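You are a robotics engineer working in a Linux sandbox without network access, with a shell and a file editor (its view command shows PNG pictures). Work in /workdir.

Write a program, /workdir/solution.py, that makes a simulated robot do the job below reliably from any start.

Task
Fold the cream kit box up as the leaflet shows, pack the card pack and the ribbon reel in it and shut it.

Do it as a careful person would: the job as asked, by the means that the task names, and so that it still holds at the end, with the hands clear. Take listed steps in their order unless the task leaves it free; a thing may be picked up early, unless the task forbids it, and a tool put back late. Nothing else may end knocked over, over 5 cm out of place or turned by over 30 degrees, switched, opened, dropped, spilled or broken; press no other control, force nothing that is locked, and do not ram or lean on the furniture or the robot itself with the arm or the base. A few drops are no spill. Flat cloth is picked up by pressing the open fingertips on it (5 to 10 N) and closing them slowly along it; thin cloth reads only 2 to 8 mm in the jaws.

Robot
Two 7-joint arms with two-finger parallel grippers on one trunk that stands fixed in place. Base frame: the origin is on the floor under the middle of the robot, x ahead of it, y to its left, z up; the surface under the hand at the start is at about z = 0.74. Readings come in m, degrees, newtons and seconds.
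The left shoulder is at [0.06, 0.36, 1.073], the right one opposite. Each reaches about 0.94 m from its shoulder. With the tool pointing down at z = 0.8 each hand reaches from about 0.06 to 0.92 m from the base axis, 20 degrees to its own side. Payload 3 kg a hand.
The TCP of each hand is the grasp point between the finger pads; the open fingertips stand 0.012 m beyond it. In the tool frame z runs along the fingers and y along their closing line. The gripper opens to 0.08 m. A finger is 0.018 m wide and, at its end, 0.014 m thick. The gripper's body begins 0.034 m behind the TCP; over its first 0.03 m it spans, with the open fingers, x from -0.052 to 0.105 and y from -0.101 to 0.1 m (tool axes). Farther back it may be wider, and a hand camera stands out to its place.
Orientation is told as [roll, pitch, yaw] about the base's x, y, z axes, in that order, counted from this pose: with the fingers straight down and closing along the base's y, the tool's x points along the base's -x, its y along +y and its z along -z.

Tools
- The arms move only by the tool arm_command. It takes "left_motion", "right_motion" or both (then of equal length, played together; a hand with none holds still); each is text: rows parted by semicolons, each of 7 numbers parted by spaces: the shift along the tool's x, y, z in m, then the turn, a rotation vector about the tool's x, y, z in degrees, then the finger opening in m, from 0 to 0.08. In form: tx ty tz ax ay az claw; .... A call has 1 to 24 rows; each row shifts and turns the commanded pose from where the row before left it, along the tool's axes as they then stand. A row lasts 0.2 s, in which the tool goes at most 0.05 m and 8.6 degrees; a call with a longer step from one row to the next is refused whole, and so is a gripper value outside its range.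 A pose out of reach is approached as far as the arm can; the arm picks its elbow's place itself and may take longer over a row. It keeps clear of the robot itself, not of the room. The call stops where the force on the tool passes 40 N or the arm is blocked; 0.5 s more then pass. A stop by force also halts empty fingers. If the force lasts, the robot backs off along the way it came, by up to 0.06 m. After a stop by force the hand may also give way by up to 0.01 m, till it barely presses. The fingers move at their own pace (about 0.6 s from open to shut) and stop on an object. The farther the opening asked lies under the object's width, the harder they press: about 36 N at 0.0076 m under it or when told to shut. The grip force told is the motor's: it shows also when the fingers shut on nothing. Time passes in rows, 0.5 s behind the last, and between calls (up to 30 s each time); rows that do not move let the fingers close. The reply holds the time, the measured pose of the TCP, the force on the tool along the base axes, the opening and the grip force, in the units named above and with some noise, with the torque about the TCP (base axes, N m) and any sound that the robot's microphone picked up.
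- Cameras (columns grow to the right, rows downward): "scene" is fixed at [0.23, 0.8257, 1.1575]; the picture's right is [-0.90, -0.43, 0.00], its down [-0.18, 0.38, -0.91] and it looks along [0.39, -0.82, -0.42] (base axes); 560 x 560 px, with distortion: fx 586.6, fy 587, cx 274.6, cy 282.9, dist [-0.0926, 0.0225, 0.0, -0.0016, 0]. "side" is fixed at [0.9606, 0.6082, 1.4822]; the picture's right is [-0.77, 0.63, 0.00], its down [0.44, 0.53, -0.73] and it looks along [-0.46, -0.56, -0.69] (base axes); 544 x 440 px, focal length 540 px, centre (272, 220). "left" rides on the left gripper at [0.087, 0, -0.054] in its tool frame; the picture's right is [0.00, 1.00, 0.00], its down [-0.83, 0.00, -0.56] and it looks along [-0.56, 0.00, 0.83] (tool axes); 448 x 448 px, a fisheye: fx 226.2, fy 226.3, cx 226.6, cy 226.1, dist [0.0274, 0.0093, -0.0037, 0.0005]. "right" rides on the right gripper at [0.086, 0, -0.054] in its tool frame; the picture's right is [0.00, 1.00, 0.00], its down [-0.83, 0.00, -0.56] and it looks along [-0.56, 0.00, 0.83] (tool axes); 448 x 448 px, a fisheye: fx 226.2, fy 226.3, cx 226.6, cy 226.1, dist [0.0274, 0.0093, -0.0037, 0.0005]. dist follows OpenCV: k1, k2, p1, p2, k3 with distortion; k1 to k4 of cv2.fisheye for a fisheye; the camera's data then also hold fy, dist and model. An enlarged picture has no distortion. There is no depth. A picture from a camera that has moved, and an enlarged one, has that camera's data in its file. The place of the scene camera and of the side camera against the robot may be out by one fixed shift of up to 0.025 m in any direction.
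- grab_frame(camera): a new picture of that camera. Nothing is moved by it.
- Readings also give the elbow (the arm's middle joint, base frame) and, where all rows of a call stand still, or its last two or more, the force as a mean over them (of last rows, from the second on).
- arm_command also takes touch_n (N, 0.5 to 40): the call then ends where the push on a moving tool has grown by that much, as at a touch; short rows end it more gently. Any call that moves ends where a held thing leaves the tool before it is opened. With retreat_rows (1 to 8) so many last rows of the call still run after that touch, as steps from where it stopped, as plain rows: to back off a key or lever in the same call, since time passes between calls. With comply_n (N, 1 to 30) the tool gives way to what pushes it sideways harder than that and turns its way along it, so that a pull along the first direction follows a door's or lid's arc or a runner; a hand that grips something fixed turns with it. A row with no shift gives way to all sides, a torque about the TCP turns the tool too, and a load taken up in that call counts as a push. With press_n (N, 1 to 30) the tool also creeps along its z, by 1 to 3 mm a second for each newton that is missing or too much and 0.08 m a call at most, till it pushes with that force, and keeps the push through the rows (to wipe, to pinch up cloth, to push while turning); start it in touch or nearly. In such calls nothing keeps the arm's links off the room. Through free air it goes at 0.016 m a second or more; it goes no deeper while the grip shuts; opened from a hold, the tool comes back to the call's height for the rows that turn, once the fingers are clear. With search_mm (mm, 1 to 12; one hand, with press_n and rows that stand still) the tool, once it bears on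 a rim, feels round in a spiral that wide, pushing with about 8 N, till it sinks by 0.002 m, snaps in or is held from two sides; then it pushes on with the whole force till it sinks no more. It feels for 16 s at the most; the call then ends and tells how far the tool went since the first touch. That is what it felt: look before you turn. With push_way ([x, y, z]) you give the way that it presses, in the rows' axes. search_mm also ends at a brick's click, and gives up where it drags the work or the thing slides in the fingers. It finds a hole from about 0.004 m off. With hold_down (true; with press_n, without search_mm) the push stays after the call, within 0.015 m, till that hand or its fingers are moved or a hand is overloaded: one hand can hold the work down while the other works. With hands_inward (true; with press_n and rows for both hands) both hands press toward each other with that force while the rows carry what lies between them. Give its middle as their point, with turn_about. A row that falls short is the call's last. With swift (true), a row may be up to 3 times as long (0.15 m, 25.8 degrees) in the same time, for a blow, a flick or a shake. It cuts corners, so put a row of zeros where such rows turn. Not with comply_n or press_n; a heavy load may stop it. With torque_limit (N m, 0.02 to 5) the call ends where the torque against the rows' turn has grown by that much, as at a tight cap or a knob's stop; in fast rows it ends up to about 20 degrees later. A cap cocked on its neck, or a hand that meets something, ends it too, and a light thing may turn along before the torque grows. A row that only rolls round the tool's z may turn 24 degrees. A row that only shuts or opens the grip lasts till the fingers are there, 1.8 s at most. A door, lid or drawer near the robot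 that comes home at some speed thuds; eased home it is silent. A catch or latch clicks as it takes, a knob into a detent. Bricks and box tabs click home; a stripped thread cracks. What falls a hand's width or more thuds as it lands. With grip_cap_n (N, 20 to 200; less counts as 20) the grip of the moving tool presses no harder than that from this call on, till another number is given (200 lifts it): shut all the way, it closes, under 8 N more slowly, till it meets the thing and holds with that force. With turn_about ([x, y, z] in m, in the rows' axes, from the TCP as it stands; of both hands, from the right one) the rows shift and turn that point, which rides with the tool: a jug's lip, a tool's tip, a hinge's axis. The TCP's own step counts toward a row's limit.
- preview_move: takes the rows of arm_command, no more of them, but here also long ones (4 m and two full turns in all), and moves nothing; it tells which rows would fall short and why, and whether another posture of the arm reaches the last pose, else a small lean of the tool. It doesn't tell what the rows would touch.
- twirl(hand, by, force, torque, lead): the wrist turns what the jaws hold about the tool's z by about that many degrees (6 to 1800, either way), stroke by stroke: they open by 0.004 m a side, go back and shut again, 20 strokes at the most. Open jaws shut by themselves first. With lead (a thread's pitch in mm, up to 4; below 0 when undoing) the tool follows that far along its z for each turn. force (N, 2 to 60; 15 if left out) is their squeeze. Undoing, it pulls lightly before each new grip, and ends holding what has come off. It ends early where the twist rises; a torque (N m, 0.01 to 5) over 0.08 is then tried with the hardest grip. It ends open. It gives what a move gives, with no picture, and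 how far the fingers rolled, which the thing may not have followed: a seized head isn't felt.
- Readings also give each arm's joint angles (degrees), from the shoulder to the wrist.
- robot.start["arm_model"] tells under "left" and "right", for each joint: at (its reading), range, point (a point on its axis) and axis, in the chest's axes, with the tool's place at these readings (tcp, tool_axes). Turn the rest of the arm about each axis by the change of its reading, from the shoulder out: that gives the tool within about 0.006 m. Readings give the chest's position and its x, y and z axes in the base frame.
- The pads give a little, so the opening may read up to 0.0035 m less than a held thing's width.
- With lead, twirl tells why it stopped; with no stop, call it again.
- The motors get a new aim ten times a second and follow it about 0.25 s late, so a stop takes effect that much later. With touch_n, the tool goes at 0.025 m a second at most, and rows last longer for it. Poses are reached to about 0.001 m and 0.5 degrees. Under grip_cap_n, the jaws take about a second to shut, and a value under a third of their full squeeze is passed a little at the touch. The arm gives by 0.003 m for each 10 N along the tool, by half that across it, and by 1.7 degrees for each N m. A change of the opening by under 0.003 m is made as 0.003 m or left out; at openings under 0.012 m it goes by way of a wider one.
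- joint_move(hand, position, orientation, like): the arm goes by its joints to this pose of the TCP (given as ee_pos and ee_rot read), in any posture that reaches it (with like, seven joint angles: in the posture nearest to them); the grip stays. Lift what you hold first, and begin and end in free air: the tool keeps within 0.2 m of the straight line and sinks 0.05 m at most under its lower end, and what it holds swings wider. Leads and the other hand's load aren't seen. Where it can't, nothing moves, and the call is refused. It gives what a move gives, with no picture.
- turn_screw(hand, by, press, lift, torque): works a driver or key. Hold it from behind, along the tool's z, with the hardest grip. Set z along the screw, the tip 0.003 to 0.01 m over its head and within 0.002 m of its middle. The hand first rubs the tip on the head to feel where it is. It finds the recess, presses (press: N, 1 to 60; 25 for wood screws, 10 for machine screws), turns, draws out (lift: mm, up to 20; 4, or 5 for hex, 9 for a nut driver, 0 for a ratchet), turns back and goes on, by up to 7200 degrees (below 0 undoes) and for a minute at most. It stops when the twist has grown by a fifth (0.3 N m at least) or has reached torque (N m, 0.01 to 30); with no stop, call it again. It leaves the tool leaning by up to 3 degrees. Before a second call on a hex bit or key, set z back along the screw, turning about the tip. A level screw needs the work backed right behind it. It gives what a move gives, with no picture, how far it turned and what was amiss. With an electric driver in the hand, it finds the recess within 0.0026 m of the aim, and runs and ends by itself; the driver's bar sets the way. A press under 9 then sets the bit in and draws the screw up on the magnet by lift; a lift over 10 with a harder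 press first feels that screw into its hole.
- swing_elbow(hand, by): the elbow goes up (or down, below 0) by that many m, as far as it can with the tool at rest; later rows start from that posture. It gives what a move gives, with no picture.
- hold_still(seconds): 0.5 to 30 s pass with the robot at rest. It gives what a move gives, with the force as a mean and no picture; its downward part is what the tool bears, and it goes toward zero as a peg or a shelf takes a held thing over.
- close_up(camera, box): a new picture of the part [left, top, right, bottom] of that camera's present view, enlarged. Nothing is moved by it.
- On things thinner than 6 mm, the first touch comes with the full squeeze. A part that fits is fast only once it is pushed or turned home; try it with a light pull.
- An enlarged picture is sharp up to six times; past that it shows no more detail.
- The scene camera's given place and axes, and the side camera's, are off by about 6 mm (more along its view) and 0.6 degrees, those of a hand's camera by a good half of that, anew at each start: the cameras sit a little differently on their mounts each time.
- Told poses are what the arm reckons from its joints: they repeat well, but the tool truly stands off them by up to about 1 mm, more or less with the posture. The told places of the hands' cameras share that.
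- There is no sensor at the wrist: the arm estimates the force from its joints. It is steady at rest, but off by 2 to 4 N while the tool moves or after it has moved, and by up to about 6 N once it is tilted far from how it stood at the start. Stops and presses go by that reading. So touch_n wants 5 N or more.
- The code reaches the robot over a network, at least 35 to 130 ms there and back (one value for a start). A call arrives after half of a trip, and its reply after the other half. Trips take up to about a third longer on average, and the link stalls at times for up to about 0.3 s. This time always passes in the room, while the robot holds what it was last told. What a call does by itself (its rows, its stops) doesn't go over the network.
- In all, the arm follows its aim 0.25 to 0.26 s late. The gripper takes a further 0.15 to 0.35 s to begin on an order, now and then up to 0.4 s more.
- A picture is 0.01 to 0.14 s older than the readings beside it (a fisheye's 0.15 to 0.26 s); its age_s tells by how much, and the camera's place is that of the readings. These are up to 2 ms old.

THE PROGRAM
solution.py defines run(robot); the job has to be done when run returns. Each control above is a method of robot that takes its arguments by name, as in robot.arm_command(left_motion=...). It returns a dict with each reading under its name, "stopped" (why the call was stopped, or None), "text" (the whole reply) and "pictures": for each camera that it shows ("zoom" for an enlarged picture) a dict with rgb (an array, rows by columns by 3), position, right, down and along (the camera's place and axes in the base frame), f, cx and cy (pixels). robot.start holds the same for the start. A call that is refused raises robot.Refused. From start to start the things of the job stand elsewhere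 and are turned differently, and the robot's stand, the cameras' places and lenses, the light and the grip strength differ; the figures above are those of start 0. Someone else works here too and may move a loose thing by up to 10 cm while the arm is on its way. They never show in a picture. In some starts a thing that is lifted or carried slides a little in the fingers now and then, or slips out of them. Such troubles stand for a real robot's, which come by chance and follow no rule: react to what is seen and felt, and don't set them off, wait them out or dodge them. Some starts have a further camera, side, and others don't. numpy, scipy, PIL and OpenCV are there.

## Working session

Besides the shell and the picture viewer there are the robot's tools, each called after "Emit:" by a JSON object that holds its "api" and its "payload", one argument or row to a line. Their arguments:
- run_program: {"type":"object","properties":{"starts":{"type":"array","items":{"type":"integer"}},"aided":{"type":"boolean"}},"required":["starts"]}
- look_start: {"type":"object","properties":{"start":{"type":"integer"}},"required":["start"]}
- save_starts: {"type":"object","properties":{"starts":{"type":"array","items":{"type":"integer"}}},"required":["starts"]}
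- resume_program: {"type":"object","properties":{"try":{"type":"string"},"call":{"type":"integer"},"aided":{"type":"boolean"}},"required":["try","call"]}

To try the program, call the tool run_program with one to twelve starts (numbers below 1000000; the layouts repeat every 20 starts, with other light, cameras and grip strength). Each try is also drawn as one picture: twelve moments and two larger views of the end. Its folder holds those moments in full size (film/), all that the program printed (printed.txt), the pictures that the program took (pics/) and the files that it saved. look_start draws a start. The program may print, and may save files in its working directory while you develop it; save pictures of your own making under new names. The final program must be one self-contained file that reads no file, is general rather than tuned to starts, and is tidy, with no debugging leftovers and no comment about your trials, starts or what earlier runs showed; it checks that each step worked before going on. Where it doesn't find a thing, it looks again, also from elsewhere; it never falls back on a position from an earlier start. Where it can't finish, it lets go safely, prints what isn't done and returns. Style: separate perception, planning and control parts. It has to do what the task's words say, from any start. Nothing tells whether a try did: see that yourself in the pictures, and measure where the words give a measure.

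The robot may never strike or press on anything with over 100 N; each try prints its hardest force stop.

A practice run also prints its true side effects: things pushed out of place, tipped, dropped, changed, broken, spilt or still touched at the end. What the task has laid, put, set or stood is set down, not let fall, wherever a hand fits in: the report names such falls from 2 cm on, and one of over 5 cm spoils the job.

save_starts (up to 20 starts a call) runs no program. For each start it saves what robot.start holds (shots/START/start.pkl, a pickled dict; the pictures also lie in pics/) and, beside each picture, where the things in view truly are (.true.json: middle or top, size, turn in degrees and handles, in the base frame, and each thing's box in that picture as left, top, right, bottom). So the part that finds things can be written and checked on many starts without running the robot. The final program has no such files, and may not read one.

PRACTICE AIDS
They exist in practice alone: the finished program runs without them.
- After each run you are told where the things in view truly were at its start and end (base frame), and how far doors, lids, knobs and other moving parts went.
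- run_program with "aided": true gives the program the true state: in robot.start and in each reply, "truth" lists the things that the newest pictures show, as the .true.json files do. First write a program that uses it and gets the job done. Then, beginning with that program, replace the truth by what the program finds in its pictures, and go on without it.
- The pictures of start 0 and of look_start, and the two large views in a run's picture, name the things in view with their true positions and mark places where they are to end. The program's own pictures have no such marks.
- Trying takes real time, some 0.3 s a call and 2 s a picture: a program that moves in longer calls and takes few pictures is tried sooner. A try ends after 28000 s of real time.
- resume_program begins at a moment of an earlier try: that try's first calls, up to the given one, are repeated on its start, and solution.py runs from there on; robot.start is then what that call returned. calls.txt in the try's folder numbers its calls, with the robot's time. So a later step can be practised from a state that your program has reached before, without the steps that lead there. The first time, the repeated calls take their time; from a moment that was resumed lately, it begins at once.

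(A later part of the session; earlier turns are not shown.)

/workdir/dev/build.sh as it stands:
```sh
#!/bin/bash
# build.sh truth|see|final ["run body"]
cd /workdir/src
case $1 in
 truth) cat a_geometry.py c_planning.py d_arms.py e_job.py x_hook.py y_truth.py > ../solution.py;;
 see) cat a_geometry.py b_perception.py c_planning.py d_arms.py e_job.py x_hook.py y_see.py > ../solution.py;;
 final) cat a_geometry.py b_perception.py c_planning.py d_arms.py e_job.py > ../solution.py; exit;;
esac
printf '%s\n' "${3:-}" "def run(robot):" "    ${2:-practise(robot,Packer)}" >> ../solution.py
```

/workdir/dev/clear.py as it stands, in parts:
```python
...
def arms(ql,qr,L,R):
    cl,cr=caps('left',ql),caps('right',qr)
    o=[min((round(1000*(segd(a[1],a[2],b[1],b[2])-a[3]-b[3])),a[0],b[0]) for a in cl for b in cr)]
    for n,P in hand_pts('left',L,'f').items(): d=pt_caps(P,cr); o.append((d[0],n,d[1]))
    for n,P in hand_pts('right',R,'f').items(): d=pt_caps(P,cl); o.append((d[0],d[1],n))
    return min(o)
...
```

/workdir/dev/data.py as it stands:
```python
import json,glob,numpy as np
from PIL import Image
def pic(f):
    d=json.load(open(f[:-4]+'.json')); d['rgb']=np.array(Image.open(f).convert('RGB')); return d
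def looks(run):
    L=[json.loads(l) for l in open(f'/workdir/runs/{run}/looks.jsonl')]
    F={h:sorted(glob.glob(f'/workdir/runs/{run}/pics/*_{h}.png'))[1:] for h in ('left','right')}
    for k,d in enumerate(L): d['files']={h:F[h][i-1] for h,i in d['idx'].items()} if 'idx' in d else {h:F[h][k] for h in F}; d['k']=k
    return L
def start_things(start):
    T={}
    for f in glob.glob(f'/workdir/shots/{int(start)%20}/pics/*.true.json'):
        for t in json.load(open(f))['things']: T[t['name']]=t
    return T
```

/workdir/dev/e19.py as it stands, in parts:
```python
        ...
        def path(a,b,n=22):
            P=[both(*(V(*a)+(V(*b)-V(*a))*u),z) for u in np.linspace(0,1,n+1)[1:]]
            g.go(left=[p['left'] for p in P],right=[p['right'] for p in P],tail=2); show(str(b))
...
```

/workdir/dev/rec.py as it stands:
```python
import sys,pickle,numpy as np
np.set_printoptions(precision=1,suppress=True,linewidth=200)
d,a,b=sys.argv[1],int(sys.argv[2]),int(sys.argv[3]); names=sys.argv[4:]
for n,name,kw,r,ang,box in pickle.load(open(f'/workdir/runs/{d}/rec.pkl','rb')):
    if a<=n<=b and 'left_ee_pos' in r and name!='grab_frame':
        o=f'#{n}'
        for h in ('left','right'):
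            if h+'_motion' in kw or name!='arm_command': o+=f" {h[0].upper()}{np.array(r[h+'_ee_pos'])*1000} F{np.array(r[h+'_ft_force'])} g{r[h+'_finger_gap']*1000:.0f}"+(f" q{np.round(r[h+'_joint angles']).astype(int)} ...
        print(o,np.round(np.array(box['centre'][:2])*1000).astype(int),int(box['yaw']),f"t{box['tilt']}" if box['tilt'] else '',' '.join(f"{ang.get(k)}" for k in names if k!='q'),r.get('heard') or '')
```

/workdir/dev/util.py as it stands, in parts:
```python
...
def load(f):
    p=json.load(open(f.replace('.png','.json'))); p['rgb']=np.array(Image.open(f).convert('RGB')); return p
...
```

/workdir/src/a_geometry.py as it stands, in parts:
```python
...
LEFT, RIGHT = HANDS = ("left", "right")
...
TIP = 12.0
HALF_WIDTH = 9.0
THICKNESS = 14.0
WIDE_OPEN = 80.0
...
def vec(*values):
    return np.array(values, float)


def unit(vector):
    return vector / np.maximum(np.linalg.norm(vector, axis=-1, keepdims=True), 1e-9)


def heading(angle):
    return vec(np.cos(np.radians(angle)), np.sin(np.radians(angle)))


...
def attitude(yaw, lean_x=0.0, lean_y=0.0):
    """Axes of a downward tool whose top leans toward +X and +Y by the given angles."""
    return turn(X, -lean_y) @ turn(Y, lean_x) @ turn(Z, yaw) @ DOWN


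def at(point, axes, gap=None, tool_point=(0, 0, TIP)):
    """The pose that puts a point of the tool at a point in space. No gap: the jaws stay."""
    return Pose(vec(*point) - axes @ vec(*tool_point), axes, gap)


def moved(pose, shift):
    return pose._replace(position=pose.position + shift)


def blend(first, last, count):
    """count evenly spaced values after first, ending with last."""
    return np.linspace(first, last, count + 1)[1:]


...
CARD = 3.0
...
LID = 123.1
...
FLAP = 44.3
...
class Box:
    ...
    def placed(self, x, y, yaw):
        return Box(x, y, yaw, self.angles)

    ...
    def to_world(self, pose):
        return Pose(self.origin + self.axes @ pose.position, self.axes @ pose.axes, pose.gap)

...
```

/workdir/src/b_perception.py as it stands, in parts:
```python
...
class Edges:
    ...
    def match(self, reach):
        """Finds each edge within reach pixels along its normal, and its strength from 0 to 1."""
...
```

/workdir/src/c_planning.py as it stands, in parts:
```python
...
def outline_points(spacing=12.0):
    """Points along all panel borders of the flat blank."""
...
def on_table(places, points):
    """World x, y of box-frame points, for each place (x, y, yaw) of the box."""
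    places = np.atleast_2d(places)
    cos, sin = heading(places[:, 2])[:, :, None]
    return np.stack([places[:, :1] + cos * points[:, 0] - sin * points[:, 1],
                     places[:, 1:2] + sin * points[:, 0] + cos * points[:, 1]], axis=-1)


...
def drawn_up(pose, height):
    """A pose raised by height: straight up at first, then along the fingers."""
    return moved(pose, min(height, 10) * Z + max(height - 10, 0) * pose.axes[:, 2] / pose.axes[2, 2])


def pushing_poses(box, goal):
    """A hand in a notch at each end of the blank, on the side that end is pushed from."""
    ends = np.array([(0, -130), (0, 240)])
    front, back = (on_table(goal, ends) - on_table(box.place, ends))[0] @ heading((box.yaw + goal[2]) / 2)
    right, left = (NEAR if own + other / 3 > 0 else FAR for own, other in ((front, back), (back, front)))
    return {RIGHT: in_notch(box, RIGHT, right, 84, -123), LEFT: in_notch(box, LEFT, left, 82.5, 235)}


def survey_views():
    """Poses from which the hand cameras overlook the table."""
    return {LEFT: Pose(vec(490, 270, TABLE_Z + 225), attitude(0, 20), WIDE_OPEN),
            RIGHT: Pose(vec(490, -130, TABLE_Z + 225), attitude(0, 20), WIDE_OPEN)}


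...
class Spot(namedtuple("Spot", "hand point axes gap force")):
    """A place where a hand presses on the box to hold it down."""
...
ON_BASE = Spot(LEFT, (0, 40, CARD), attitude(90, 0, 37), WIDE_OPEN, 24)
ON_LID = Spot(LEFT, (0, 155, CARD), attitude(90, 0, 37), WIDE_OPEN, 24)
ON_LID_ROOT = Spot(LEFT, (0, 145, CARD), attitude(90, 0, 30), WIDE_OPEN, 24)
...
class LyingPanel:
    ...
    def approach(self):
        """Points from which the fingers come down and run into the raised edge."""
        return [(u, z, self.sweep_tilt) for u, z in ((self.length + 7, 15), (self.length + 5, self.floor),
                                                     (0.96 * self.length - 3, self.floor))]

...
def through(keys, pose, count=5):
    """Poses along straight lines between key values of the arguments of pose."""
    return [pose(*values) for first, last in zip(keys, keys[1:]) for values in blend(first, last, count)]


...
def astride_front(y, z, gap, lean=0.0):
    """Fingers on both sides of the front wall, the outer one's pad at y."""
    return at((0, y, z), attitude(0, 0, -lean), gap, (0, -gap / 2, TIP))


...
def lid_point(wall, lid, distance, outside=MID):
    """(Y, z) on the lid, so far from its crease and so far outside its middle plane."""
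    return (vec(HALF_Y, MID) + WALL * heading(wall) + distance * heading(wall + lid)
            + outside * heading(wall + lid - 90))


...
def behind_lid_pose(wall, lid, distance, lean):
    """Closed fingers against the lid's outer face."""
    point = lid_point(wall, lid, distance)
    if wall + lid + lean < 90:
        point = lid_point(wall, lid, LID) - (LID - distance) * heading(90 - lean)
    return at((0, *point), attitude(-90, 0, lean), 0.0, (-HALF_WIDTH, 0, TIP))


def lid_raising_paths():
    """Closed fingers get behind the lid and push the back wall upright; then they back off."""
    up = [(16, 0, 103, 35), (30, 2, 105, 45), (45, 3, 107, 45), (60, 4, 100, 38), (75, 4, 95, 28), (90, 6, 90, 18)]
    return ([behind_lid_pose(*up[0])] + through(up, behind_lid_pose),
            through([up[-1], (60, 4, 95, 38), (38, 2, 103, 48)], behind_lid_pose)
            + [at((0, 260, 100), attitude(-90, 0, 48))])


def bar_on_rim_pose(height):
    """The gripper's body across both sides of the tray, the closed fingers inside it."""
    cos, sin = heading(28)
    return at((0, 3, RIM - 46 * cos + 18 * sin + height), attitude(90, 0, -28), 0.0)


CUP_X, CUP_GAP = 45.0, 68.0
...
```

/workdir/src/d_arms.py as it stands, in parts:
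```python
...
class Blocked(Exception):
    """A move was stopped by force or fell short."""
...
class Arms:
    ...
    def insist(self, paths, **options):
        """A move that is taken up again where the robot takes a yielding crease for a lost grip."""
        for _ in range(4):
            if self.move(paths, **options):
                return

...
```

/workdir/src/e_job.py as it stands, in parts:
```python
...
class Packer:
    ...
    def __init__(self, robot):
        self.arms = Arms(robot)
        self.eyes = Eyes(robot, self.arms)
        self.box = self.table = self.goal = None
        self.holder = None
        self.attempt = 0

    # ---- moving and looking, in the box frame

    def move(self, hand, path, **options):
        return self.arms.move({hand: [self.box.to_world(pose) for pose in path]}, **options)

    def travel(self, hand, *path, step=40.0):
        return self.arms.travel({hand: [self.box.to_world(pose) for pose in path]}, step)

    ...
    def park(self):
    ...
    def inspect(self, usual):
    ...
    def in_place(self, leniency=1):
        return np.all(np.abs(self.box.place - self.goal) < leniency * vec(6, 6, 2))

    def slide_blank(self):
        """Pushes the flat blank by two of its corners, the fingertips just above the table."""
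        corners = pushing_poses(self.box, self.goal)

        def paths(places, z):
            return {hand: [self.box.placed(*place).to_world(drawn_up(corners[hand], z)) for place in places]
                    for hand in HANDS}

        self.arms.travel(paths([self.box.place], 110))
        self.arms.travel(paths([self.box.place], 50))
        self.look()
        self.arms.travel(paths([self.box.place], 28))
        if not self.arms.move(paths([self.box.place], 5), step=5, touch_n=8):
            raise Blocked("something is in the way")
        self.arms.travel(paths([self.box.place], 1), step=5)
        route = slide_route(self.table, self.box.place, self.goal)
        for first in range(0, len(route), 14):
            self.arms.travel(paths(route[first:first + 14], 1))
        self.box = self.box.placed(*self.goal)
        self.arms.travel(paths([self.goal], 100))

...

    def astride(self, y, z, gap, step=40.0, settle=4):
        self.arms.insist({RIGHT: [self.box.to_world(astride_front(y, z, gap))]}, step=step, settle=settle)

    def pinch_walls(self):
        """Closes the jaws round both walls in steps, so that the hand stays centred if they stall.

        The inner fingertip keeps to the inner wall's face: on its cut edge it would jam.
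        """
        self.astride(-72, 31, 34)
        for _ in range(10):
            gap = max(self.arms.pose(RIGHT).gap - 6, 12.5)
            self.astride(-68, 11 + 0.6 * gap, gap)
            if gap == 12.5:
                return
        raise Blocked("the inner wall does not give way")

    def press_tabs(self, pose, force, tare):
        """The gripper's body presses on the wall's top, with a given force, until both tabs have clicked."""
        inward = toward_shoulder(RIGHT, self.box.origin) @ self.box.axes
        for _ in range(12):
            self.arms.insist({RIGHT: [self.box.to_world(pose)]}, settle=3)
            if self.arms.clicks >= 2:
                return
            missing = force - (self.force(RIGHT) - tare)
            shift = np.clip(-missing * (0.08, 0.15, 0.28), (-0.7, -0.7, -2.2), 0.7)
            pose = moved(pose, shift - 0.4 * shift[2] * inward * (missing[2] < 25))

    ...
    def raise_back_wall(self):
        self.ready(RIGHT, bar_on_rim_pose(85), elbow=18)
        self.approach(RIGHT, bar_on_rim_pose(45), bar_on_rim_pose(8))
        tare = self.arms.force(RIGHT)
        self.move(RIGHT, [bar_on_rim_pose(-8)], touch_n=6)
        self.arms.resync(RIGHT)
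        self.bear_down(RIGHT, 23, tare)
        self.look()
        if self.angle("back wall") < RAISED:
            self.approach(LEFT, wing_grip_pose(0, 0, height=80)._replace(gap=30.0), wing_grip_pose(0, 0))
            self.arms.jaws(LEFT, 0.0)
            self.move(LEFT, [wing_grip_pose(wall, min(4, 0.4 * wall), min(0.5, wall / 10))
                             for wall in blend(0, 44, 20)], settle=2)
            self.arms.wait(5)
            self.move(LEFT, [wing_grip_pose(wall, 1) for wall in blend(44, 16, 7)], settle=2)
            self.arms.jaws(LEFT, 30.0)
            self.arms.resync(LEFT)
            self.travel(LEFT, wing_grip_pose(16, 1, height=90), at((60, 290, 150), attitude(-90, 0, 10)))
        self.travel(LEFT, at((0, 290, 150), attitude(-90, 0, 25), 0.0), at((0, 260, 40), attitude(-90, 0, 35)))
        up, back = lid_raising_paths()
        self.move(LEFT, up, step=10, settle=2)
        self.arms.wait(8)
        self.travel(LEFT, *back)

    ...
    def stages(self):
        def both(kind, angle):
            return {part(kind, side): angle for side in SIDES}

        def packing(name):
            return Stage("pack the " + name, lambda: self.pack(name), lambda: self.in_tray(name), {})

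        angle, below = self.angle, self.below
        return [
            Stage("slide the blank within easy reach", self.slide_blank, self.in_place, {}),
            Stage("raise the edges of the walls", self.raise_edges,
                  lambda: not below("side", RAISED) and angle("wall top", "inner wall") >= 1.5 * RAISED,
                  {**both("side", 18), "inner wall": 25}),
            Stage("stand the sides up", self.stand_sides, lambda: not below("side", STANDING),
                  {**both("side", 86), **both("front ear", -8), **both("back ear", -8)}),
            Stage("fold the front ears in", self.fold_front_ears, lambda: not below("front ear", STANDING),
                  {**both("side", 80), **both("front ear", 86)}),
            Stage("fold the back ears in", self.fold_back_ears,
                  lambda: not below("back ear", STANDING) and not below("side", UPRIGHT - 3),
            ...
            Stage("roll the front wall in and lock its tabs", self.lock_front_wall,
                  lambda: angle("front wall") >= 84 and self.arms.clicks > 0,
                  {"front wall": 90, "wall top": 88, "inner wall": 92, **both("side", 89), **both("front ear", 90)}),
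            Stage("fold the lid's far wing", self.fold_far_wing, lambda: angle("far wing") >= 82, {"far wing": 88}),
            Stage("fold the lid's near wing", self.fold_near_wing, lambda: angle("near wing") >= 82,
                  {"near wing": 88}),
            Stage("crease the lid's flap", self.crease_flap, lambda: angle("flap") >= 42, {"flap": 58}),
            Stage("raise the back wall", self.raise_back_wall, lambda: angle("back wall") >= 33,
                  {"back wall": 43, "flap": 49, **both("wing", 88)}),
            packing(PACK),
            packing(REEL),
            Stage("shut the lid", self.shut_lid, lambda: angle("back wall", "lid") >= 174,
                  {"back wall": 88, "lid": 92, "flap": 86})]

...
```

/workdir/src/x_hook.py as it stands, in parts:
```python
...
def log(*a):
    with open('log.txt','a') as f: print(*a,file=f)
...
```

```bash
cd /workdir; python - <<'F'
import re
p='src/c_planning.py'; s=open(p).read()
s=s.replace('''def survey_views():''','''def room_for_fingers(table, box, poses):
    """How far closed fingertips at these poses would be from the nearest thing beside the blank."""
    tips = [pose.position + pose.axes @ vec(x * HALF_WIDTH, y * THICKNESS, TIP)
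            for pose in poses for x, y in product((-1, 1), repeat=2)]
    return table.room(on_table(box.place, np.array(tips))).min()


def way_out(table, box, goal):
    """The short shift (x, y) that takes the blank farthest from other things, and toward its goal."""
    def worth(shift):
        room = table.room(on_table(box.place + (*shift, 0), outline_points()))
        return min(room.min(), 35) + 0.2 * shift @ unit((goal - box.place)[:2])

    return max((35 * heading(angle) for angle in range(0, 360, 20)), key=worth)


def survey_views():''')
s=s.replace('''ON_LID = Spot(''','''DRAGGING = Spot(LEFT, (0, 60, CARD), attitude(0), WIDE_OPEN, 8)
ON_LID = Spot(''')
open(p,'w').write(s)
p='src/e_job.py'; s=open(p).read()
s=s.replace('''leniency * vec(6, 6, 2))

    def slide_blank(self):
        """Pushes the flat blank by two of its corners, the fingertips just above the table."""
        corners = pushing_poses(self.box, self.goal)

        def paths(places, z):
            return {hand: [self.box.placed(*place).to_world(drawn_up(corners[hand], z)) for place in places]
                    for hand in HANDS}

        self.arms.travel(paths([self.box.place], 110))
''','''leniency * vec(6, 9, 2))

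    def drag_blank(self):
        """Draws the blank a little away from the things beside it, by the friction of the fingertips."""
        shift = vec(*way_out(self.table, self.box, self.goal), 0)
        self.approach(LEFT, DRAGGING.pose(62), DRAGGING.pose(8))
        self.move(LEFT, [DRAGGING.pose(-0.3 * DRAGGING.force)], step=4, settle=2)
        self.arms.move({LEFT: [moved(self.arms.aim[LEFT], 1.4 * shift)]}, step=4, settle=2)
        self.box = self.box.placed(*self.box.place + shift)

    def slide_blank(self):
        """Pushes the flat blank by two of its corners, the fingertips just above the table."""
        def paths(places, z):
            return {hand: [self.box.placed(*place).to_world(drawn_up(corners[hand], z)) for place in places]
                    for hand in HANDS}

        corners = pushing_poses(self.box, self.goal)
        if self.hemmed_in or room_for_fingers(self.table, self.box, corners.values()) < 4:
            self.drag_blank()
            self.park()
            self.inspect({})
            corners = pushing_poses(self.box, self.goal)
        self.hemmed_in = True
        self.arms.travel(paths([self.box.place], 110))
''')
s=s.replace('''        self.arms.travel(paths([self.box.place], 1), step=5)
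''','''        self.arms.travel(paths([self.box.place], 1), step=5)
        self.hemmed_in = False
''')
s=s.replace('''        self.holder = None
        self.attempt = 0
''','''        self.holder = None
        self.hemmed_in = False
        self.attempt = 0
''')
s=s.replace('''self.slide_blank, self.in_place, {}),''','''self.slide_blank,
                  lambda: self.in_place(1 + self.attempt / 4), {}),''')
old=s[s.index('    def pinch_walls'):s.index('    def press_tabs')]
new='''    def pinch_walls(self):
        """Closes the jaws round both walls in steps, so that the hand stays centred if they stall.

        The inner fingertip keeps to the inner wall's face: on its cut edge it would jam.
        """
        asked = 34.0
        self.astride(-72, 31, asked)
        for _ in range(12):
            gap = max(self.arms.pose(RIGHT).gap - 6, 12.5)
            asked = max(min(gap, asked - 3), 7)
            self.astride(-68, 11 + 0.6 * gap, gap, asked)
            if gap == 12.5:
                return
        raise Blocked("the inner wall does not give way")

'''
s=s.replace(old,new)
s=s.replace('''    def astride(self, y, z, gap, step=40.0, settle=4):
        self.arms.insist({RIGHT: [self.box.to_world(astride_front(y, z, gap))]}, step=step, settle=settle)
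''','''    def astride(self, y, z, gap, asked=None, step=40.0, settle=4):
        """Places the hand for an opening of gap; the jaws may be asked for less than that."""
        pose = astride_front(y, z, gap)._replace(gap=asked or gap)
        self.arms.insist({RIGHT: [self.box.to_world(pose)]}, step=step, settle=settle)
''')
open(p,'w').write(s)
F
python dev/rec.py 095_start9 480 492 "back wall" lid "lid flap" "left lid wing" "right lid wing"; python dev/rec.py 095_start9 505 516 "back wall" lid "lid flap" "left lid wing" "right lid wing"; grep -v "head pan" runs/095_start9/log.txt | sed -n '/shut the lid/,$p' | cut -c1-200;  python dev/rec.py 095_start10 488 500 "back wall" lid "lid flap" "left lid wing" "right lid wing"
```

```text
#480 R[443.2  18.4 871.9] F[-0.2  0.2 -0.2] g80 [547  96] 2  29.7 19.2 17.9 89.2 88.2 
#481 R[443.   17.9 816.3] F[-1.1 -1.1  2.5] g80 [547  96] 2  29.7 19.2 17.9 89.2 88.2 
#482 R[443.1  18.1 811.8] F[-1.  -0.9  2.2] g80 [547  96] 2  29.7 19.2 17.9 89.2 88.2 
#483 R[441.7  17.  805.6] F[-1.3 -0.5  8.7] g80 [547  96] 2  29.7 19.2 17.9 89.2 88.2 
#484 R[442.   16.7 804.2] F[-5.9 -0.4 24.9] g79 [547  96] 2  29.7 19.2 17.9 89.2 88.2 
#487 L[579.6 376.2 952.5] F[-0.9 -0.5 -1.5] g68 [547  96] 2  29.7 19.2 17.9 None 88.2 
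#488 L[584.3 308.6 899.5] F[-1.8 -1.4 -2. ] g68 [548  96] 2  29.7 19.2 17.9 89.2 88.2 
#489 L[594.3  98.1 913.3] F[-2.8 -1.6  0.9] g68 [548  96] 2  None 39.5 17.9 89.2 88.2 
#490 L[596.2  86.3 888.8] F[-1.6 -2.   5.4] g69 [549  96] 2  None 56.4 34.8 90.2 89.4 
#491 R[442.6   4.8 853.9] F[-0.3 -0.2 -0.1] g80 [549  96] 2  None 56.4 33.4 90.2 89.4 
#492 L[560.9 231.4 956.8] F[-0.7 -1.   0.7] g68 R[508.2  -7.1 911.9] F[-1.  0.  0.] g80 [545 102] 1  36.9 28.2 18.0 89.3 88.3 
#507 L[585.  382.  952.6] F[-0.6 -1.5 -1.6] g68 [545 102] 1  36.9 28.2 18.0 89.3 88.3 
#508 L[590.1 264.6 884.9] F[-2.6 -3.2 -1.4] g68 [545 102] 1  46.7 35.1 18.6 89.3 88.3 
#509 L[592.9  79.3 866.6] F[ 0.4 -2.   0.2] g68 [546 102] 1  None 62.6 36.1 89.3 88.2 
#510 L[592.3  95.8 847.6] F[-0.3 -5.   1.9] g68 [546 102] 1  None 63.4 93.8 89.2 88.2 
#511 L[592.5  83.4 818.7] F[-1.5 -0.9  1.7] g69 [546 103] 2  None 78.9 97.8 88.7 88.2 
#512 L[592.6  66.5 814.8] F[-0.4 -1.1  1.9] g68 [546 103] 2  None 88.7 90.4 88.4 88.1 
#513 R[440.2  24.9 805. ] F[ 0.9 -0.6  7.3] g80 [546 103] 2  None 88.7 90.3 88.4 88.1 
#514 R[440.2 -25.  817. ] F[-0.5  1.   1.6] g80 [546 103] 2  87.3 88.9 90.2 None 88.1 
#515 R[ 519.4 -150.2  871.5] F[-0.9  0.6  2.1] g80 [546 103] 2  87.3 88.9 90.2 88.4 88.1 
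#516 L[593.6  54.9 804.6] F[0.1 0.1 1.4] g68 [546 100] 1  87.7 93.5 86.3 88.3 88.0 
== #476 t=957 shut the lid
   #490 ! stopped in row 13 (left hand): the force on the tool passed its limit at 45 N (the readings are from after the stop); the commanded pose is now the measured one
BLOCKED #490 stopped in row 13 (left hand): the force on the tool passed  ['shut_lid:1673']
  #496 PARK (545.1,100.5,1.4) BW=36 L=24 F=48 s0.84 err[ 0.3 -1.3  0.3] F:48/18 
== #496 t=993 shut the lid
  #523 PARK (544.8,99.6,0.9) BW=89 L=91 F=85 s0.83 err[-1.6 -0.6  0.3]  
== #523 end (546.4,100.2,0.6) FW=90 WT=78 IW=101 BW=88 L=94 F=86 ns=90 nfe=90 nbe=90 nw=88 fs=90 ffe=90 fbe=90 fw=88
#488 L[518.1 398.9 952.4] F[-0.5 -1.8  0.1] g68 [480 115] 2  42.5 0.5 47.2 None 88.8 
#489 L[522.2 330.9 900.6] F[ 0.  -2.8  2. ] g68 [480 115] 2  42.4 0.5 47.2 86.5 88.8 
#490 L[526.8 120.1 913.8] F[-0.6 -0.5  4.2] g68 [481 115] 2 t1 None 25.8 51.3 86.5 88.8 
#491 L[526.7 115.4 852.9] F[ 0.6 -4.3  3.5] g68 [481 115] 2  None 59.1 99.3 86.6 88.8 
#492 L[526.7 100.8 819.6] F[-1.8 -1.   3.4] g69 [481 115] 2  None 76.4 109.3 87.3 88.8 
#493 L[527.8  83.2 816.1] F[-0.7 -1.8  2.2] g68 [481 115] 1  None 84.6 94.7 87.8 88.8 
#494 R[374.4  40.6 806. ] F[-1.3  0.9  7.6] g80 [481 115] 1  None 85.0 94.4 87.8 88.8 
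#495 R[374.6  -9.1 817.7] F[-2.   2.8 -2.1] g80 [481 115] 1  90.1 85.6 93.9 87.8 88.8 
#496 R[ 454.1 -133.1  871.8] F[-0.3  1.7  0. ] g80 [482 115] 1  89.8 86.0 93.4 None 88.8 
#497 L[528.   71.9 805.2] F[-1.  -1.4  0.7] g68 [482 111] 0  89.8 91.6 88.6 None 88.8 
#498 L[528.1  71.9 805.1] F[-1.3 -1.6 -0.1] g68 R[ 454.  -133.   871.8] F[-0.7  1.6  0.4] g80 [482 110] 0  89.7 91.9 88.3 None 88.8 
#499 L[535.9  69.3 854.6] F[-0.8 -1.3 -0.4] g68 [482 110] 0  89.7 91.9 88.3 None 88.8 
#500 L[498.9 236.2 962.3] F[-1.1 -1.  -0.6] g68 R[470.4 -48.6 911.8] F[0.4 1.  0.3] g80 [482 110] 0  89.7 91.9 88.3 88.0 None 
```

```bash
cd /workdir; grep -v "head pan" runs/095_start9/log.txt | sed -n '/crease the lid/,/shut the lid/p' | cut -c1-200; python dev/rec.py 095_start9 375 425 "back wall" lid "lid flap" | cut -c1-150
```

```text
== #370 t=754 crease the lid's flap
  #392 look (548.7,96.3,2.9) F=19 s0.78 err[ 1.8 -0.3  0.4]  
  #404 PARK (547.1,95.7,2.6) F=58 s0.83 err[ 0.3 -1.   0. ]  
== #404 t=814 raise the back wall
  #434 PARK (547.2,94.6,2.6) BW=40 F=41 nw=91 fw=90 s0.74 err[ 0.2 -1.1  0.2] BW:40/30 F:41/18 
== #434 t=881 pack the card pack
  #436 card r380 [ 679.2 -210.8  764. ] yaw14 m0.11 err[1.2 5.2 0. ] 0 tilt0
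  #439 card r130 [ 680.  -215.7  764. ] yaw14 m0.01 err[2.  0.3 0. ] -0 tilt0
  #445 card r60 [577.7 -45.6 791.1] yaw92 m0.10 err[-0.3 -0.6  0.1] -0 tilt0
  #455 PARK (547.3,94.6,2.6)  s0.79 err[ 0.3 -1.1  0.3]  
  #455 card r70 [571.2 100.1 759. ] yaw93 m0.04 err[0.2 0.1 0. ] 0 tilt0
== #455 t=920 pack the ribbon reel
  #457 ribb r380 [ 550.5 -238.9  764. ] yaw0 m0.04 err[0.5 1.1 0. ] -11 tilt0
  #460 ribb r130 [ 552.5 -240.1  764. ] yaw0 m0.01 err[ 2.5 -0.1  0. ] -11 tilt0
  #466 ribb r60 [510.7 -46.1 791.4] yaw0 m0.03 err[ 2.7  0.9 -0.6] -13 tilt0
  #476 PARK (547.0,94.7,2.6)  s0.76 err[-0.  -0.9  0.2]  
  #476 ribb r70 [502.1  95.1 759. ] yaw0 m0.14 err[1.1 0.1 0. ] -13 tilt0
== #476 t=957 shut the lid
#375 R[524.7 241.5 762.7] F[ 0.2 -0.3  3.3] g40 [548  97] 3  0.0 -0.0 0.0 
#376 R[523.8 240.9 759.6] F[0.3 0.4 8.4] g40 [548  97] 3  -0.0 0.0 0.0 
#377 R[524.3 241.  758.5] F[-3.7 -6.6 27.2] g40 [548  97] 3  -0.1 0.2 0.0 
#378 L[575.4 400.4 826.9] F[-1.4  1.1  0.2] g0 [548  97] 3  -0.2 0.2 0.0 
#381 L[574.8 401.  765.5] F[ 0.2 -1.9  0.2] g0 [548  97] 3  -0.2 0.2 0.0 
#382 L[575.2 402.  766. ] F[-0.2 -0.7 -0.6] g0 [548  97] 3  -0.2 0.2 0.0 
#383 L[576.3 394.5 755.9] F[-2.9  6.6  1. ] g0 [548  97] 3  -0.2 0.2 -0.0 
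#384 L[576.7 396.5 759.5] F[ 0.5  3.3 -0.4] g0 [547  97] 3  -0.2 0.2 7.2 
#385 L[576.9 394.6 765.2] F[ 2.7  6.6 -2.6] g0 [547  97] 3  -0.2 0.2 14.6 
#386 L[577.2 391.1 774.4] F[ 0.6  7.3 -0.5] g0 [547  97] 3  -0.2 0.2 27.0 
#387 L[577.6 383.1 785.2] F[-2.1  7.   2.3] g0 [547  97] 3  -0.2 0.2 44.8 
#388 L[575.8 402.  791.4] F[-1.   0.3 -0.4] g0 [547  97] 3  -0.2 0.2 18.5 
#389 L[576.2 402.8 835.5] F[-1.5 -0.2 -0.9] g0 [547  97] 3  -0.2 0.2 18.5 
#390 L[575.4 400.9 836.6] F[-1.1 -0.5 -0.4] g0 [547  97] 3  -0.2 0.2 18.5 
#393 L[576.2 404.3 767.5] F[-1.3 -1.1 -0.1] g0 [547  97] 3  -0.2 0.2 18.5 
#394 L[577.3 393.7 761.9] F[-3.1  2.6  0.8] g0 [547  97] 3  -0.2 0.2 21.8 
#395 L[579.3 347.8 787.8] F[-2.8  1.3  0.7] g0 [547  97] 3  -0.2 0.2 101.0 
#396 L[579.4 347.6 787.8] F[-2.6  0.9  0.7] g0 R[524.7 241.3 758.5] F[-2.7 -6.2 26.8] g40 [547  97] 2  -0.2 0.2 101.4 
#397 L[576.8 401.1 836.5] F[-0.9  0.  -0.4] g0 [547  97] 2  -0.2 0.2 57.5 
#398 L[582.5 401.  864. ] F[-0.3 -1.1 -0.5] g0 [547  97] 2  -0.2 0.2 57.5 
#399 R[524.6 241.2 759.9] F[-0.6 -1.1  7.2] g40 [547  97] 2  -0.2 0.1 57.5 
#400 R[519.8 235.5 851.8] F[0.3 0.2 0.9] g40 [547  97] 3  -0.0 0.0 57.5 
#401 L[555.3 356.2 962. ] F[-1.5 -1.5 -0.5] g0 R[539.8  86.2 912.2] F[-0.2  0.2  1.3] g40 [547  97] 3  -0.0 None 57.5 
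#402 L[537.7 325.7 962.1] F[-0.6 -1.2 -0.9] g80 R[554.7 -13.5 912.5] F[0.4 0.7 0.7] g80 [547  97] 3  None 0.0 57.5 
#405 R[546.9  92.5 858. ] F[-0.1 -1.9  0.8] g0 [547  97] 3  -0.0 0.0 57.5 
#406 L[537.5 325.8 962. ] F[-0.9 -1.5  0. ] g80 R[546.7  92.4 858. ] F[1.2 0.2 1.4] g0 [547  97] 3  -0.0 0.0 57.5 
#407 R[548.2  93.  817.6] F[0.9 0.8 1.8] g0 [547  97] 3  -0.0 0.0 57.5 
#408 R[546.7  93.8 781.1] F[ 0.1 -0.3  2.6] g0 [547  97] 3  -0.0 0.0 57.5 
#409 R[547.   93.3 770.7] F[0.2 1.1 2.6] g0 [547  97] 3  -0.0 0.0 57.5 
#410 R[547.   93.  770.3] F[ 1.8  3.3 14.7] g0 [547  97] 3  0.0 0.0 57.5 
#411 R[547.   92.9 770.1] F[-1.   1.9 25.3] g0 [547  97] 3  0.0 0.0 57.5 
#414 L[620.7 298.6 832.2] F[-0.9 -1.  -0.4] g30 [547  97] 3  0.0 None 57.5 
#415 L[621.2 297.7 779. ] F[-1.9 -1.1  0.9] g30 [547  97] 3  0.0 -0.0 None 
#416 L[621.4 297.4 779.4] F[-4.2 -3.5  1.6] g3 [547  96] 2  0.0 -0.0 None 
#417 L[624.5 230.  862.3] F[ 0.1  0.1 -4.3] g3 [548  97] 2  43.1 4.3 None 
#418 L[624.3 229.9 862.2] F[-0.1 -0.3 -4.4] g3 R[547.3  92.9 770.2] F[ 0.2  1.5 25.2] g0 [547  97] 2  43.4 4.0 None 
#419 L[622.3 281.6 815.1] F[-0.9 -4.3  0.8] g3 [547  96] 2  16.7 -0.4 None 
#420 L[621.8 282.5 815.6] F[-0.9 -0.5  0.1] g30 [547  96] 2  16.6 -0.1 None 
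#421 L[594.3 390.1 900.5] F[-0.5 -1.9 -0.3] g30 [547  96] 2  16.6 None 57.5 
#422 L[535.  361.7 790.9] F[-2.5 -1.1 -0.6] g0 [547  96] 2  16.6 -0.1 57.5 
#423 L[542.6 209.8 892.6] F[-1.5 -0.7  3.2] g0 [547  96] 2  46.9 45.4 -13.7 
#424 L[543.8 167.  892.1] F[-2.5 -0.1 -0.6] g0 [547  96] 2  65.3 43.5 6.3 
#425 L[543.8 166.9 892.1] F[-2.6 -0.2 -0.5] g0 R[547.5  92.2 770. ] F[-1.9 -0.6 26.8] g0 [548  96] 2  67.0 41.0 6.3 
```

```bash
cd /workdir; cat > dev/bw.py <<'F'
import sys,pickle,re,numpy as np,glob,os
for d in sorted(glob.glob('/workdir/runs/*')):
    if int(d.split('/')[-1][:3])<int(sys.argv[1]) or not os.path.exists(d+'/rec.pkl'): continue
    L=open(f'{d}/log.txt').read().split('\n')
    marks=[(int(m[1]),l) for l in L if (m:=re.match(r'(?:==|FAIL) #(\d+)',l))]
    i=[k for k,(n,l) in enumerate(marks) if 'raise the back' in l]
    if not i: continue
    a,b=marks[i[0]][0],marks[i[0]+1][0]
    R=[c for c in pickle.load(open(f'{d}/rec.pkl','rb')) if a<=c[0]<=b]
    k=[j for j,c in enumerate(R) if c[1]=='hold_still']
    if len(k)<2: continue
    f=lambda c:' '.join(str(c[4].get(n)) for n in ('back wall','lid','lid flap'))
    print(d.split('/')[-1],len(i),'|',f(R[k[0]]),'|',f(R[k[-1]-2]),'|',f(R[k[-1]]),R[k[-1]][3]['left_ft_force'],'|',f(R[-1]))
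F
python dev/bw.py 60
```

```text
062_start11 1 | 43.1 4.6 None | 71.7 8.7 46.8 | 88.1 8.1 46.9 [-0.2, 1.5, 1.8] | None 0.5 46.9
063_start7 1 | 42.9 4.8 None | 71.1 8.8 46.1 | 87.7 8.2 46.2 [0.5, 1.1, 0.2] | None 0.4 46.2
064_start0 1 | 41.5 5.5 None | 71.4 8.8 46.1 | 87.6 8.2 46.2 [-0.6, 1.6, 2.0] | None 0.4 46.2
064_start6 1 | 43.4 4.4 None | 71.9 8.7 44.4 | 88.8 8.1 44.5 [-0.4, 3.1, 1.2] | None 0.5 44.6
065_start15 1 | 42.6 4.3 None | 71.5 8.8 45.4 | 88.1 8.1 45.5 [0.2, 1.7, -0.2] | None 0.4 45.6
068_start11 1 | 42.6 4.9 None | 71.3 8.5 45.4 | 87.9 8.0 45.5 [-0.5, 0.7, -0.1] | None 0.3 45.5
068_start13 1 | 42.8 5.1 None | 71.2 8.8 44.8 | 87.7 8.2 44.8 [-0.8, 1.1, -0.9] | None 0.3 44.9
068_start17 1 | 44.7 2.1 None | 71.5 8.6 56.2 | 88.1 8.1 56.2 [0.8, 1.8, 1.8] | None 0.4 56.2
068_start3 1 | 43.5 4.3 None | 72.8 7.4 -5.7 | 90.0 5.9 -17.7 [-1.1, 1.9, 0.7] | None 0.0 -0.1
068_start4 1 | 42.8 4.1 None | 70.9 8.8 44.9 | 87.8 8.1 45.0 [0.5, 1.3, -0.6] | None 0.4 45.0
084_start1 1 | 42.4 5.1 None | 71.1 8.8 47.5 | 87.7 8.1 47.5 [-0.6, 1.0, 0.7] | None 0.4 47.5
084_start5 1 | 42.8 4.5 None | 71.1 8.8 52.2 | 87.5 8.1 52.2 [1.2, 2.1, -0.1] | None 0.4 52.2
084_start8 1 | 43.1 4.1 None | 72.1 8.7 44.2 | 88.7 8.1 44.4 [1.1, 2.0, -0.2] | None 0.4 44.4
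095_start10 1 | 43.0 5.4 None | 70.7 8.8 47.1 | 87.6 8.1 47.1 [0.6, 0.5, 0.3] | None 0.6 47.1
095_start14 1 | 43.4 2.8 None | 71.7 8.8 45.1 | 88.2 8.1 45.2 [0.4, 1.1, 1.8] | None 0.6 45.2
095_start16 1 | 44.0 3.3 None | 72.0 8.7 45.3 | 88.6 8.0 45.4 [-1.2, 2.7, -1.6] | None 0.6 45.4
095_start19 1 | 41.8 5.7 None | 70.8 8.8 50.5 | 87.2 8.2 50.5 [-0.5, -0.1, 1.8] | None 0.6 50.5
095_start9 1 | 43.4 4.0 None | 46.9 45.4 -13.7 | 67.0 41.0 6.3 [-2.6, -0.2, -0.5] | None 19.4 17.9
```

```bash
cd /workdir; cat > /tmp/g.py <<'F'
exec(open('/workdir/dev/pv.py').read())
def rel(pose,wall,lid,flap):
    h=lid_point(wall,lid,LID,0); t=h+FLAP*heading(wall+lid+flap)
    return [((vec(0,*p)-pose.position)@pose.axes)[[0,2]].round(0) for p in (h,t)]
print('start',rel(at((0, 260, 40), attitude(-90, 0, 35)),16.6,0,57))
up = [(16, 0, 103, 35), (30, 2, 105, 45), (45, 3, 107, 45), (60, 4, 100, 38), (75, 4, 95, 28), (90, 6, 90, 18)]
for a,b in zip(up,up[1:]):
    for v in blend(a,b,3): print(v.round(0),rel(behind_lid_pose(*v),v[0],v[1],57))
print(rel(behind_lid_pose(*up[0]),16.6,0,57))
F
python /tmp/g.py; python dev/rec.py 095_start9 422 430 "back wall" lid "lid flap" q | cut -c1-190;  python dev/rec.py 095_start10 424 445 "back wall" lid "lid flap" | cut -c1-150 | sed -n 1,16p
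```

```text
start [array([-27.,  17.]), array([-41., -25.])]
[ 21.   1. 104.  38.] [array([-10.,  -8.]), array([-30., -48.])]
[ 25.   1. 104.  42.] [array([-10.,  -7.]), array([-36., -43.])]
[ 30.   2. 105.  45.] [array([-10.,  -6.]), array([-41., -38.])]
[ 35.   2. 106.  45.] [array([-10.,  -6.]), array([-44., -35.])]
[ 40.   3. 106.  45.] [array([-10.,  -5.]), array([-47., -30.])]
[ 45.   3. 107.  45.] [array([-11.,  -4.]), array([-50., -26.])]
[ 50.   3. 105.  43.] [array([-12.,  -6.]), array([-52., -26.])]
[ 55.   4. 102.  40.] [array([-14.,  -8.]), array([-54., -26.])]
[ 60.   4. 100.  38.] [array([-15., -10.]), array([-57., -26.])]
[65.  4. 98. 35.] [array([-16., -12.]), array([-58., -26.])]
[70.  4. 97. 31.] [array([-17., -13.]), array([-60., -27.])]
[75.  4. 95. 28.] [array([-19., -14.]), array([-61., -27.])]
[80.  5. 93. 25.] [array([-20., -16.]), array([-63., -26.])]
[85.  5. 92. 21.] [array([-22., -17.]), array([-65., -25.])]
[90.  6. 90. 18.] [array([-24., -18.]), array([-68., -25.])]
[array([-12., -10.]), array([-26., -52.])]
#422 L[535.  361.7 790.9] F[-2.5 -1.1 -0.6] g0 q[ -14   25    6  134   55   40 -145] [547  96] 2  16.6 -0.1 57.5 
#423 L[542.6 209.8 892.6] F[-1.5 -0.7  3.2] g0 q[  -3   10   16  138   47   34 -115] [547  96] 2  46.9 45.4 -13.7 
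#424 L[543.8 167.  892.1] F[-2.5 -0.1 -0.6] g0 q[  5  11  15 136  30  30 -94] [547  96] 2  65.3 43.5 6.3 
#425 L[543.8 166.9 892.1] F[-2.6 -0.2 -0.5] g0 q[  5  11  15 136  30  30 -94] R[547.5  92.2 770. ] F[-1.9 -0.6 26.8] g0 q[ 14  48  28 109  14  13 -74] [548  96] 2  67.0 41.0 6.3 
#426 L[534.8 365.1 847.8] F[-0.4 -0.5 -1.3] g0 q[ -22   20    8  133   56   56 -146] [548  96] 2  29.7 19.5 17.9 
#427 L[535.4 370.4 862.4] F[-1.2 -3.1 -0.8] g0 q[ -22   18    8  133   55   58 -145] [548  96] 2  29.7 19.5 17.9 
#428 R[546.9  92.3 770.5] F[ 1.1 -1.7  6.1] g0 q[ 13  48  29 110  14  12 -74] [547  96] 2  29.7 19.4 17.9 
#429 R[547.1  76.  852.6] F[ 0.2 -0.1  0.9] g0 q[  8  37  34 116  15  18 -73] [547  96] 2  29.7 19.4 17.9 
#430 L[536.9 343.4 961.2] F[ 0.1 -1.6  0.1] g0 q[ -9  -3  11 140   1  43 -86] R[550.2  21.8 912.1] F[-1.  -0.2  1.8] g0 q[ 25  24  13 111  -8  45 -49] [547  96] 2  None 19.4 17.9 
#424 L[530.5 410.8 901.5] F[ 0.  -0.2  0.6] g30 [479 115] 2  15.4 None 55.8 
#425 L[470.8 382.8 789.7] F[-2.2 -2.3  1. ] g0 [479 115] 2  15.4 -0.2 55.8 
#426 L[474.8 231.  892.3] F[-0.8  1.2  0.1] g0 [480 115] 2  70.7 8.8 47.1 
#427 L[476.1 188.4 893.4] F[0.5 0.6 0.2] g0 [480 115] 2  87.5 8.3 47.1 
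#428 L[476.2 188.5 893.4] F[0.6 0.5 0.3] g0 R[478.7 113.3 769.9] F[-3.1  1.9 23.8] g0 [480 114] 2  87.6 8.1 47.1 
#429 L[471.  386.1 848.2] F[ 0.7 -1.9  1.4] g0 [480 114] 2  43.1 0.6 47.1 
#430 L[471.4 391.6 863.1] F[ 1.3 -2.1  1.9] g0 [480 114] 2  43.1 0.6 47.1 
#431 R[478.5 113.3 770.5] F[-1.1  0.7  5. ] g0 [480 114] 2  43.1 0.6 47.1 
#432 R[478.   97.2 852.3] F[-2.4  1.9 -0.1] g0 [480 114] 2  43.1 0.6 47.1 
#433 L[472.5 363.9 961.3] F[ 0.2 -1.4 -0.3] g0 R[480.1  43.  912. ] F[0.2 0.8 0.3] g0 [480 114] 2  None 0.6 47.1 
#434 L[472.5 363.9 961.3] F[-0.1 -1.4  0. ] g0 R[480.2  42.9 911.9] F[ 0.3  1.2 -0.3] g0 [480 114] 2  None 0.6 47.1 
#435 L[472.4 364.  961.3] F[-0.4 -1.3  0.4] g0 R[480.2  42.8 912.1] F[-1.7  1.4 -0.3] g0 [480 114] 2  None 0.6 47.1 
#436 L[471.6 346.8 962.1] F[-1.7 -0.8 -0.1] g80 R[480.9   7.6 911.9] F[ 0.2  0.6 -0.8] g80 [480 114] 2  None 0.6 47.1 
#439 R[ 489.7 -130.4  965.7] F[ 0.7  2.2 -0.8] g80 [480 114] 2  43.1 0.6 47.1 
#441 R[ 529.5 -162.3  821.8] F[-0.1  0.3  1. ] g73 [480 114] 2  43.1 0.6 47.1 
#442 L[471.5 347.1 962.2] F[-0.6 -0.7  0.5] g80 R[ 529.5 -162.   822.2] F[-0.6  1.  -1.8] g73 [480 114] 2  43.1 0.6 47.1 
```

```bash
cd /workdir; python - <<'F'
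from PIL import Image
import glob
print(sorted(glob.glob('runs/095_start9/film/*')))
a=Image.open('runs/095_start18/film/01_13s.png').convert('RGB').crop((120,0,400,230)).resize((840,690),Image.LANCZOS)
b=Image.open('runs/095_start18/film/07_91s.png').convert('RGB').crop((120,0,400,230)).resize((840,690),Image.LANCZOS)
im=Image.new('RGB',(1680,690)); im.paste(a,(0,0)); im.paste(b,(840,0)); im.resize((1400,575)).save('/tmp/a.png')
F
```

```text
['runs/095_start9/film/00_0s.png', 'runs/095_start9/film/01_41s.png', 'runs/095_start9/film/02_76s.png', 'runs/095_start9/film/03_111s.png', 'runs/095_start9/film/04_158s.png', 'runs/095_start9/film/05_237s.png', 'runs/095_start9/film/06_372s.png', 'runs/095_start9/film/07_519s.png', 'runs/095_start9/film/08_677s.png', 'runs/095_start9/film/09_793s.png', 'runs/095_start9/film/10_939s.png', 'runs/095_start9/film/11_1058s.png']
```

View /tmp/a.png

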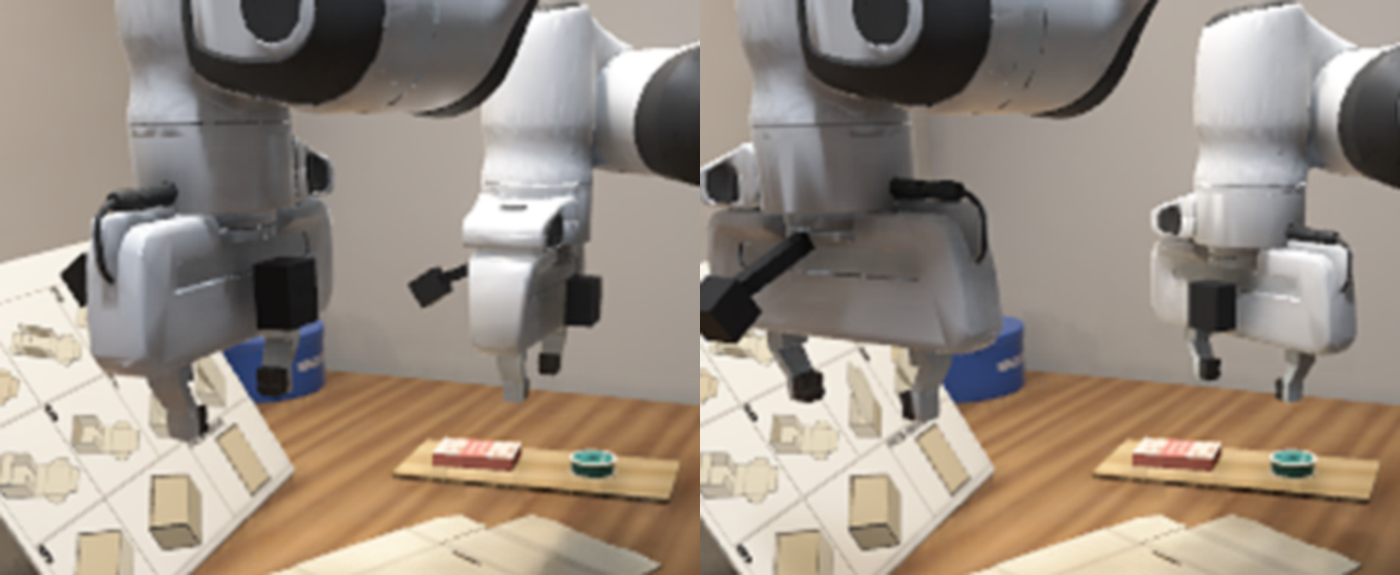

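```bash
cd /workdir; cat > /tmp/g.py <<'F'
exec(open('/workdir/dev/pv.py').read())
def rel(pose,wall,lid,flap):
    h=lid_point(wall,lid,LID,0); t=h+FLAP*heading(wall+lid+flap)
    return [tuple(((vec(0,*p)-pose.position)@pose.axes)[[0,2]].round(0).astype(int).tolist()) for p in (h,t)]
up = [(12.5, 0, 114, 36), (17, 0, 114, 42), (22, 1, 113, 46), (32, 2, 111, 47), (45, 3, 108, 45), (60, 4, 100, 38)]
for v in [up[0]]+[v for a,b in zip(up,up[1:]) for v in blend(a,b,2)]:
    p=behind_lid_pose(*v)
    print(np.round(v),[rel(p,max(v[0],w),v[1],57) for w in (15,17.5)],'cam',round((p.position+p.axes@vec(105,0,-45))[2]),(p.position+p.axes@vec(0,0,12))[1:].round())
F
python /tmp/g.py
```

```text
[ 12.   0. 114.  36.] [[(-16, -3), (-30, -45)], [(-22, -8), (-38, -49)]] cam 10 [241.  25.]
[ 15.   0. 114.  39.] [[(-11, 2), (-27, -40)], [(-17, -3), (-35, -43)]] cam 10 [238.  32.]
[ 17.   0. 114.  42.] [[(-10, 2), (-30, -38)], [(-12, 1), (-31, -38)]] cam 11 [236.  39.]
[ 20.   0. 114.  44.] [[(-10, 2), (-33, -36)], [(-10, 2), (-33, -36)]] cam 15 [232.  47.]
[ 22.   1. 113.  46.] [[(-10, 1), (-36, -34)], [(-10, 1), (-36, -34)]] cam 19 [229.  55.]
[ 27.   2. 112.  46.] [[(-10, 1), (-40, -32)], [(-10, 1), (-40, -32)]] cam 32 [221.  69.]
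[ 32.   2. 111.  47.] [[(-10, 0), (-43, -30)], [(-10, 0), (-43, -30)]] cam 44 [212.  82.]
[ 38.   2. 110.  46.] [[(-10, -2), (-46, -28)], [(-10, -2), (-46, -28)]] cam 62 [198.  98.]
[ 45.   3. 108.  45.] [[(-11, -3), (-50, -25)], [(-11, -3), (-50, -25)]] cam 78 [184. 112.]
[ 52.   4. 104.  42.] [[(-13, -7), (-53, -26)], [(-13, -7), (-53, -26)]] cam 96 [165. 123.]
[ 60.   4. 100.  38.] [[(-15, -10), (-57, -26)], [(-15, -10), (-57, -26)]] cam 111 [145. 131.]
```

```bash
cd /workdir; python - <<'F'
p='src/c_planning.py'; s=open(p).read()
old=s[s.index('def lid_raising_paths'):s.index('def bar_on_rim_pose')]
new='''def lid_raising_paths():
    """Closed fingers get behind the lid and push the back wall upright; then they back off.

    They begin only just under the lid's end, so that the flap does not catch on the gripper's body.
    """
    up = [(12.5, 0, 114, 36), (17, 0, 114, 42), (22, 1, 113, 46), (32, 2, 111, 47), (45, 3, 108, 45),
          (60, 4, 100, 38), (75, 4, 95, 28), (90, 6, 90, 18)]
    first = behind_lid_pose(*up[0])
    return ([moved(first, 22 * Y), first] + through(up, behind_lid_pose, 4),
            through([up[-1], (60, 4, 95, 38), (38, 2, 105, 48)], behind_lid_pose)
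            + [at((0, 260, 100), attitude(-90, 0, 48))])


'''
s=s.replace(old,new); open(p,'w').write(s)
p='src/e_job.py'; s=open(p).read()
s=s.replace('''        self.travel(LEFT, at((0, 290, 150), attitude(-90, 0, 25), 0.0), at((0, 260, 40), attitude(-90, 0, 35)))
        up, back = lid_raising_paths()
        self.move(LEFT, up, step=10, settle=2)
''','''        up, back = lid_raising_paths()
        self.travel(LEFT, at((0, 290, 150), attitude(-90, 0, 25), 0.0), moved(up[0], 15 * Z))
        self.move(LEFT, up, step=10, settle=2)
''')
s=s.replace('{"back wall": 43, "flap": 49,','{"back wall": 43, "flap": 55,')
open(p,'w').write(s)
F
dev/build.sh see; python dev/dry2.py 485 90 0 2>&1 | tail -5
```

```text
#61  hands(17,bar,bar,raise_edges:242/bite:127/feel:110)
#362  arms(24,w6,l7,crease_flap:370/bite_and_sweep:151/bite:127/feel:110)
[485.0, 90.0, 0.0] calls 412 t 861 dev 6
```

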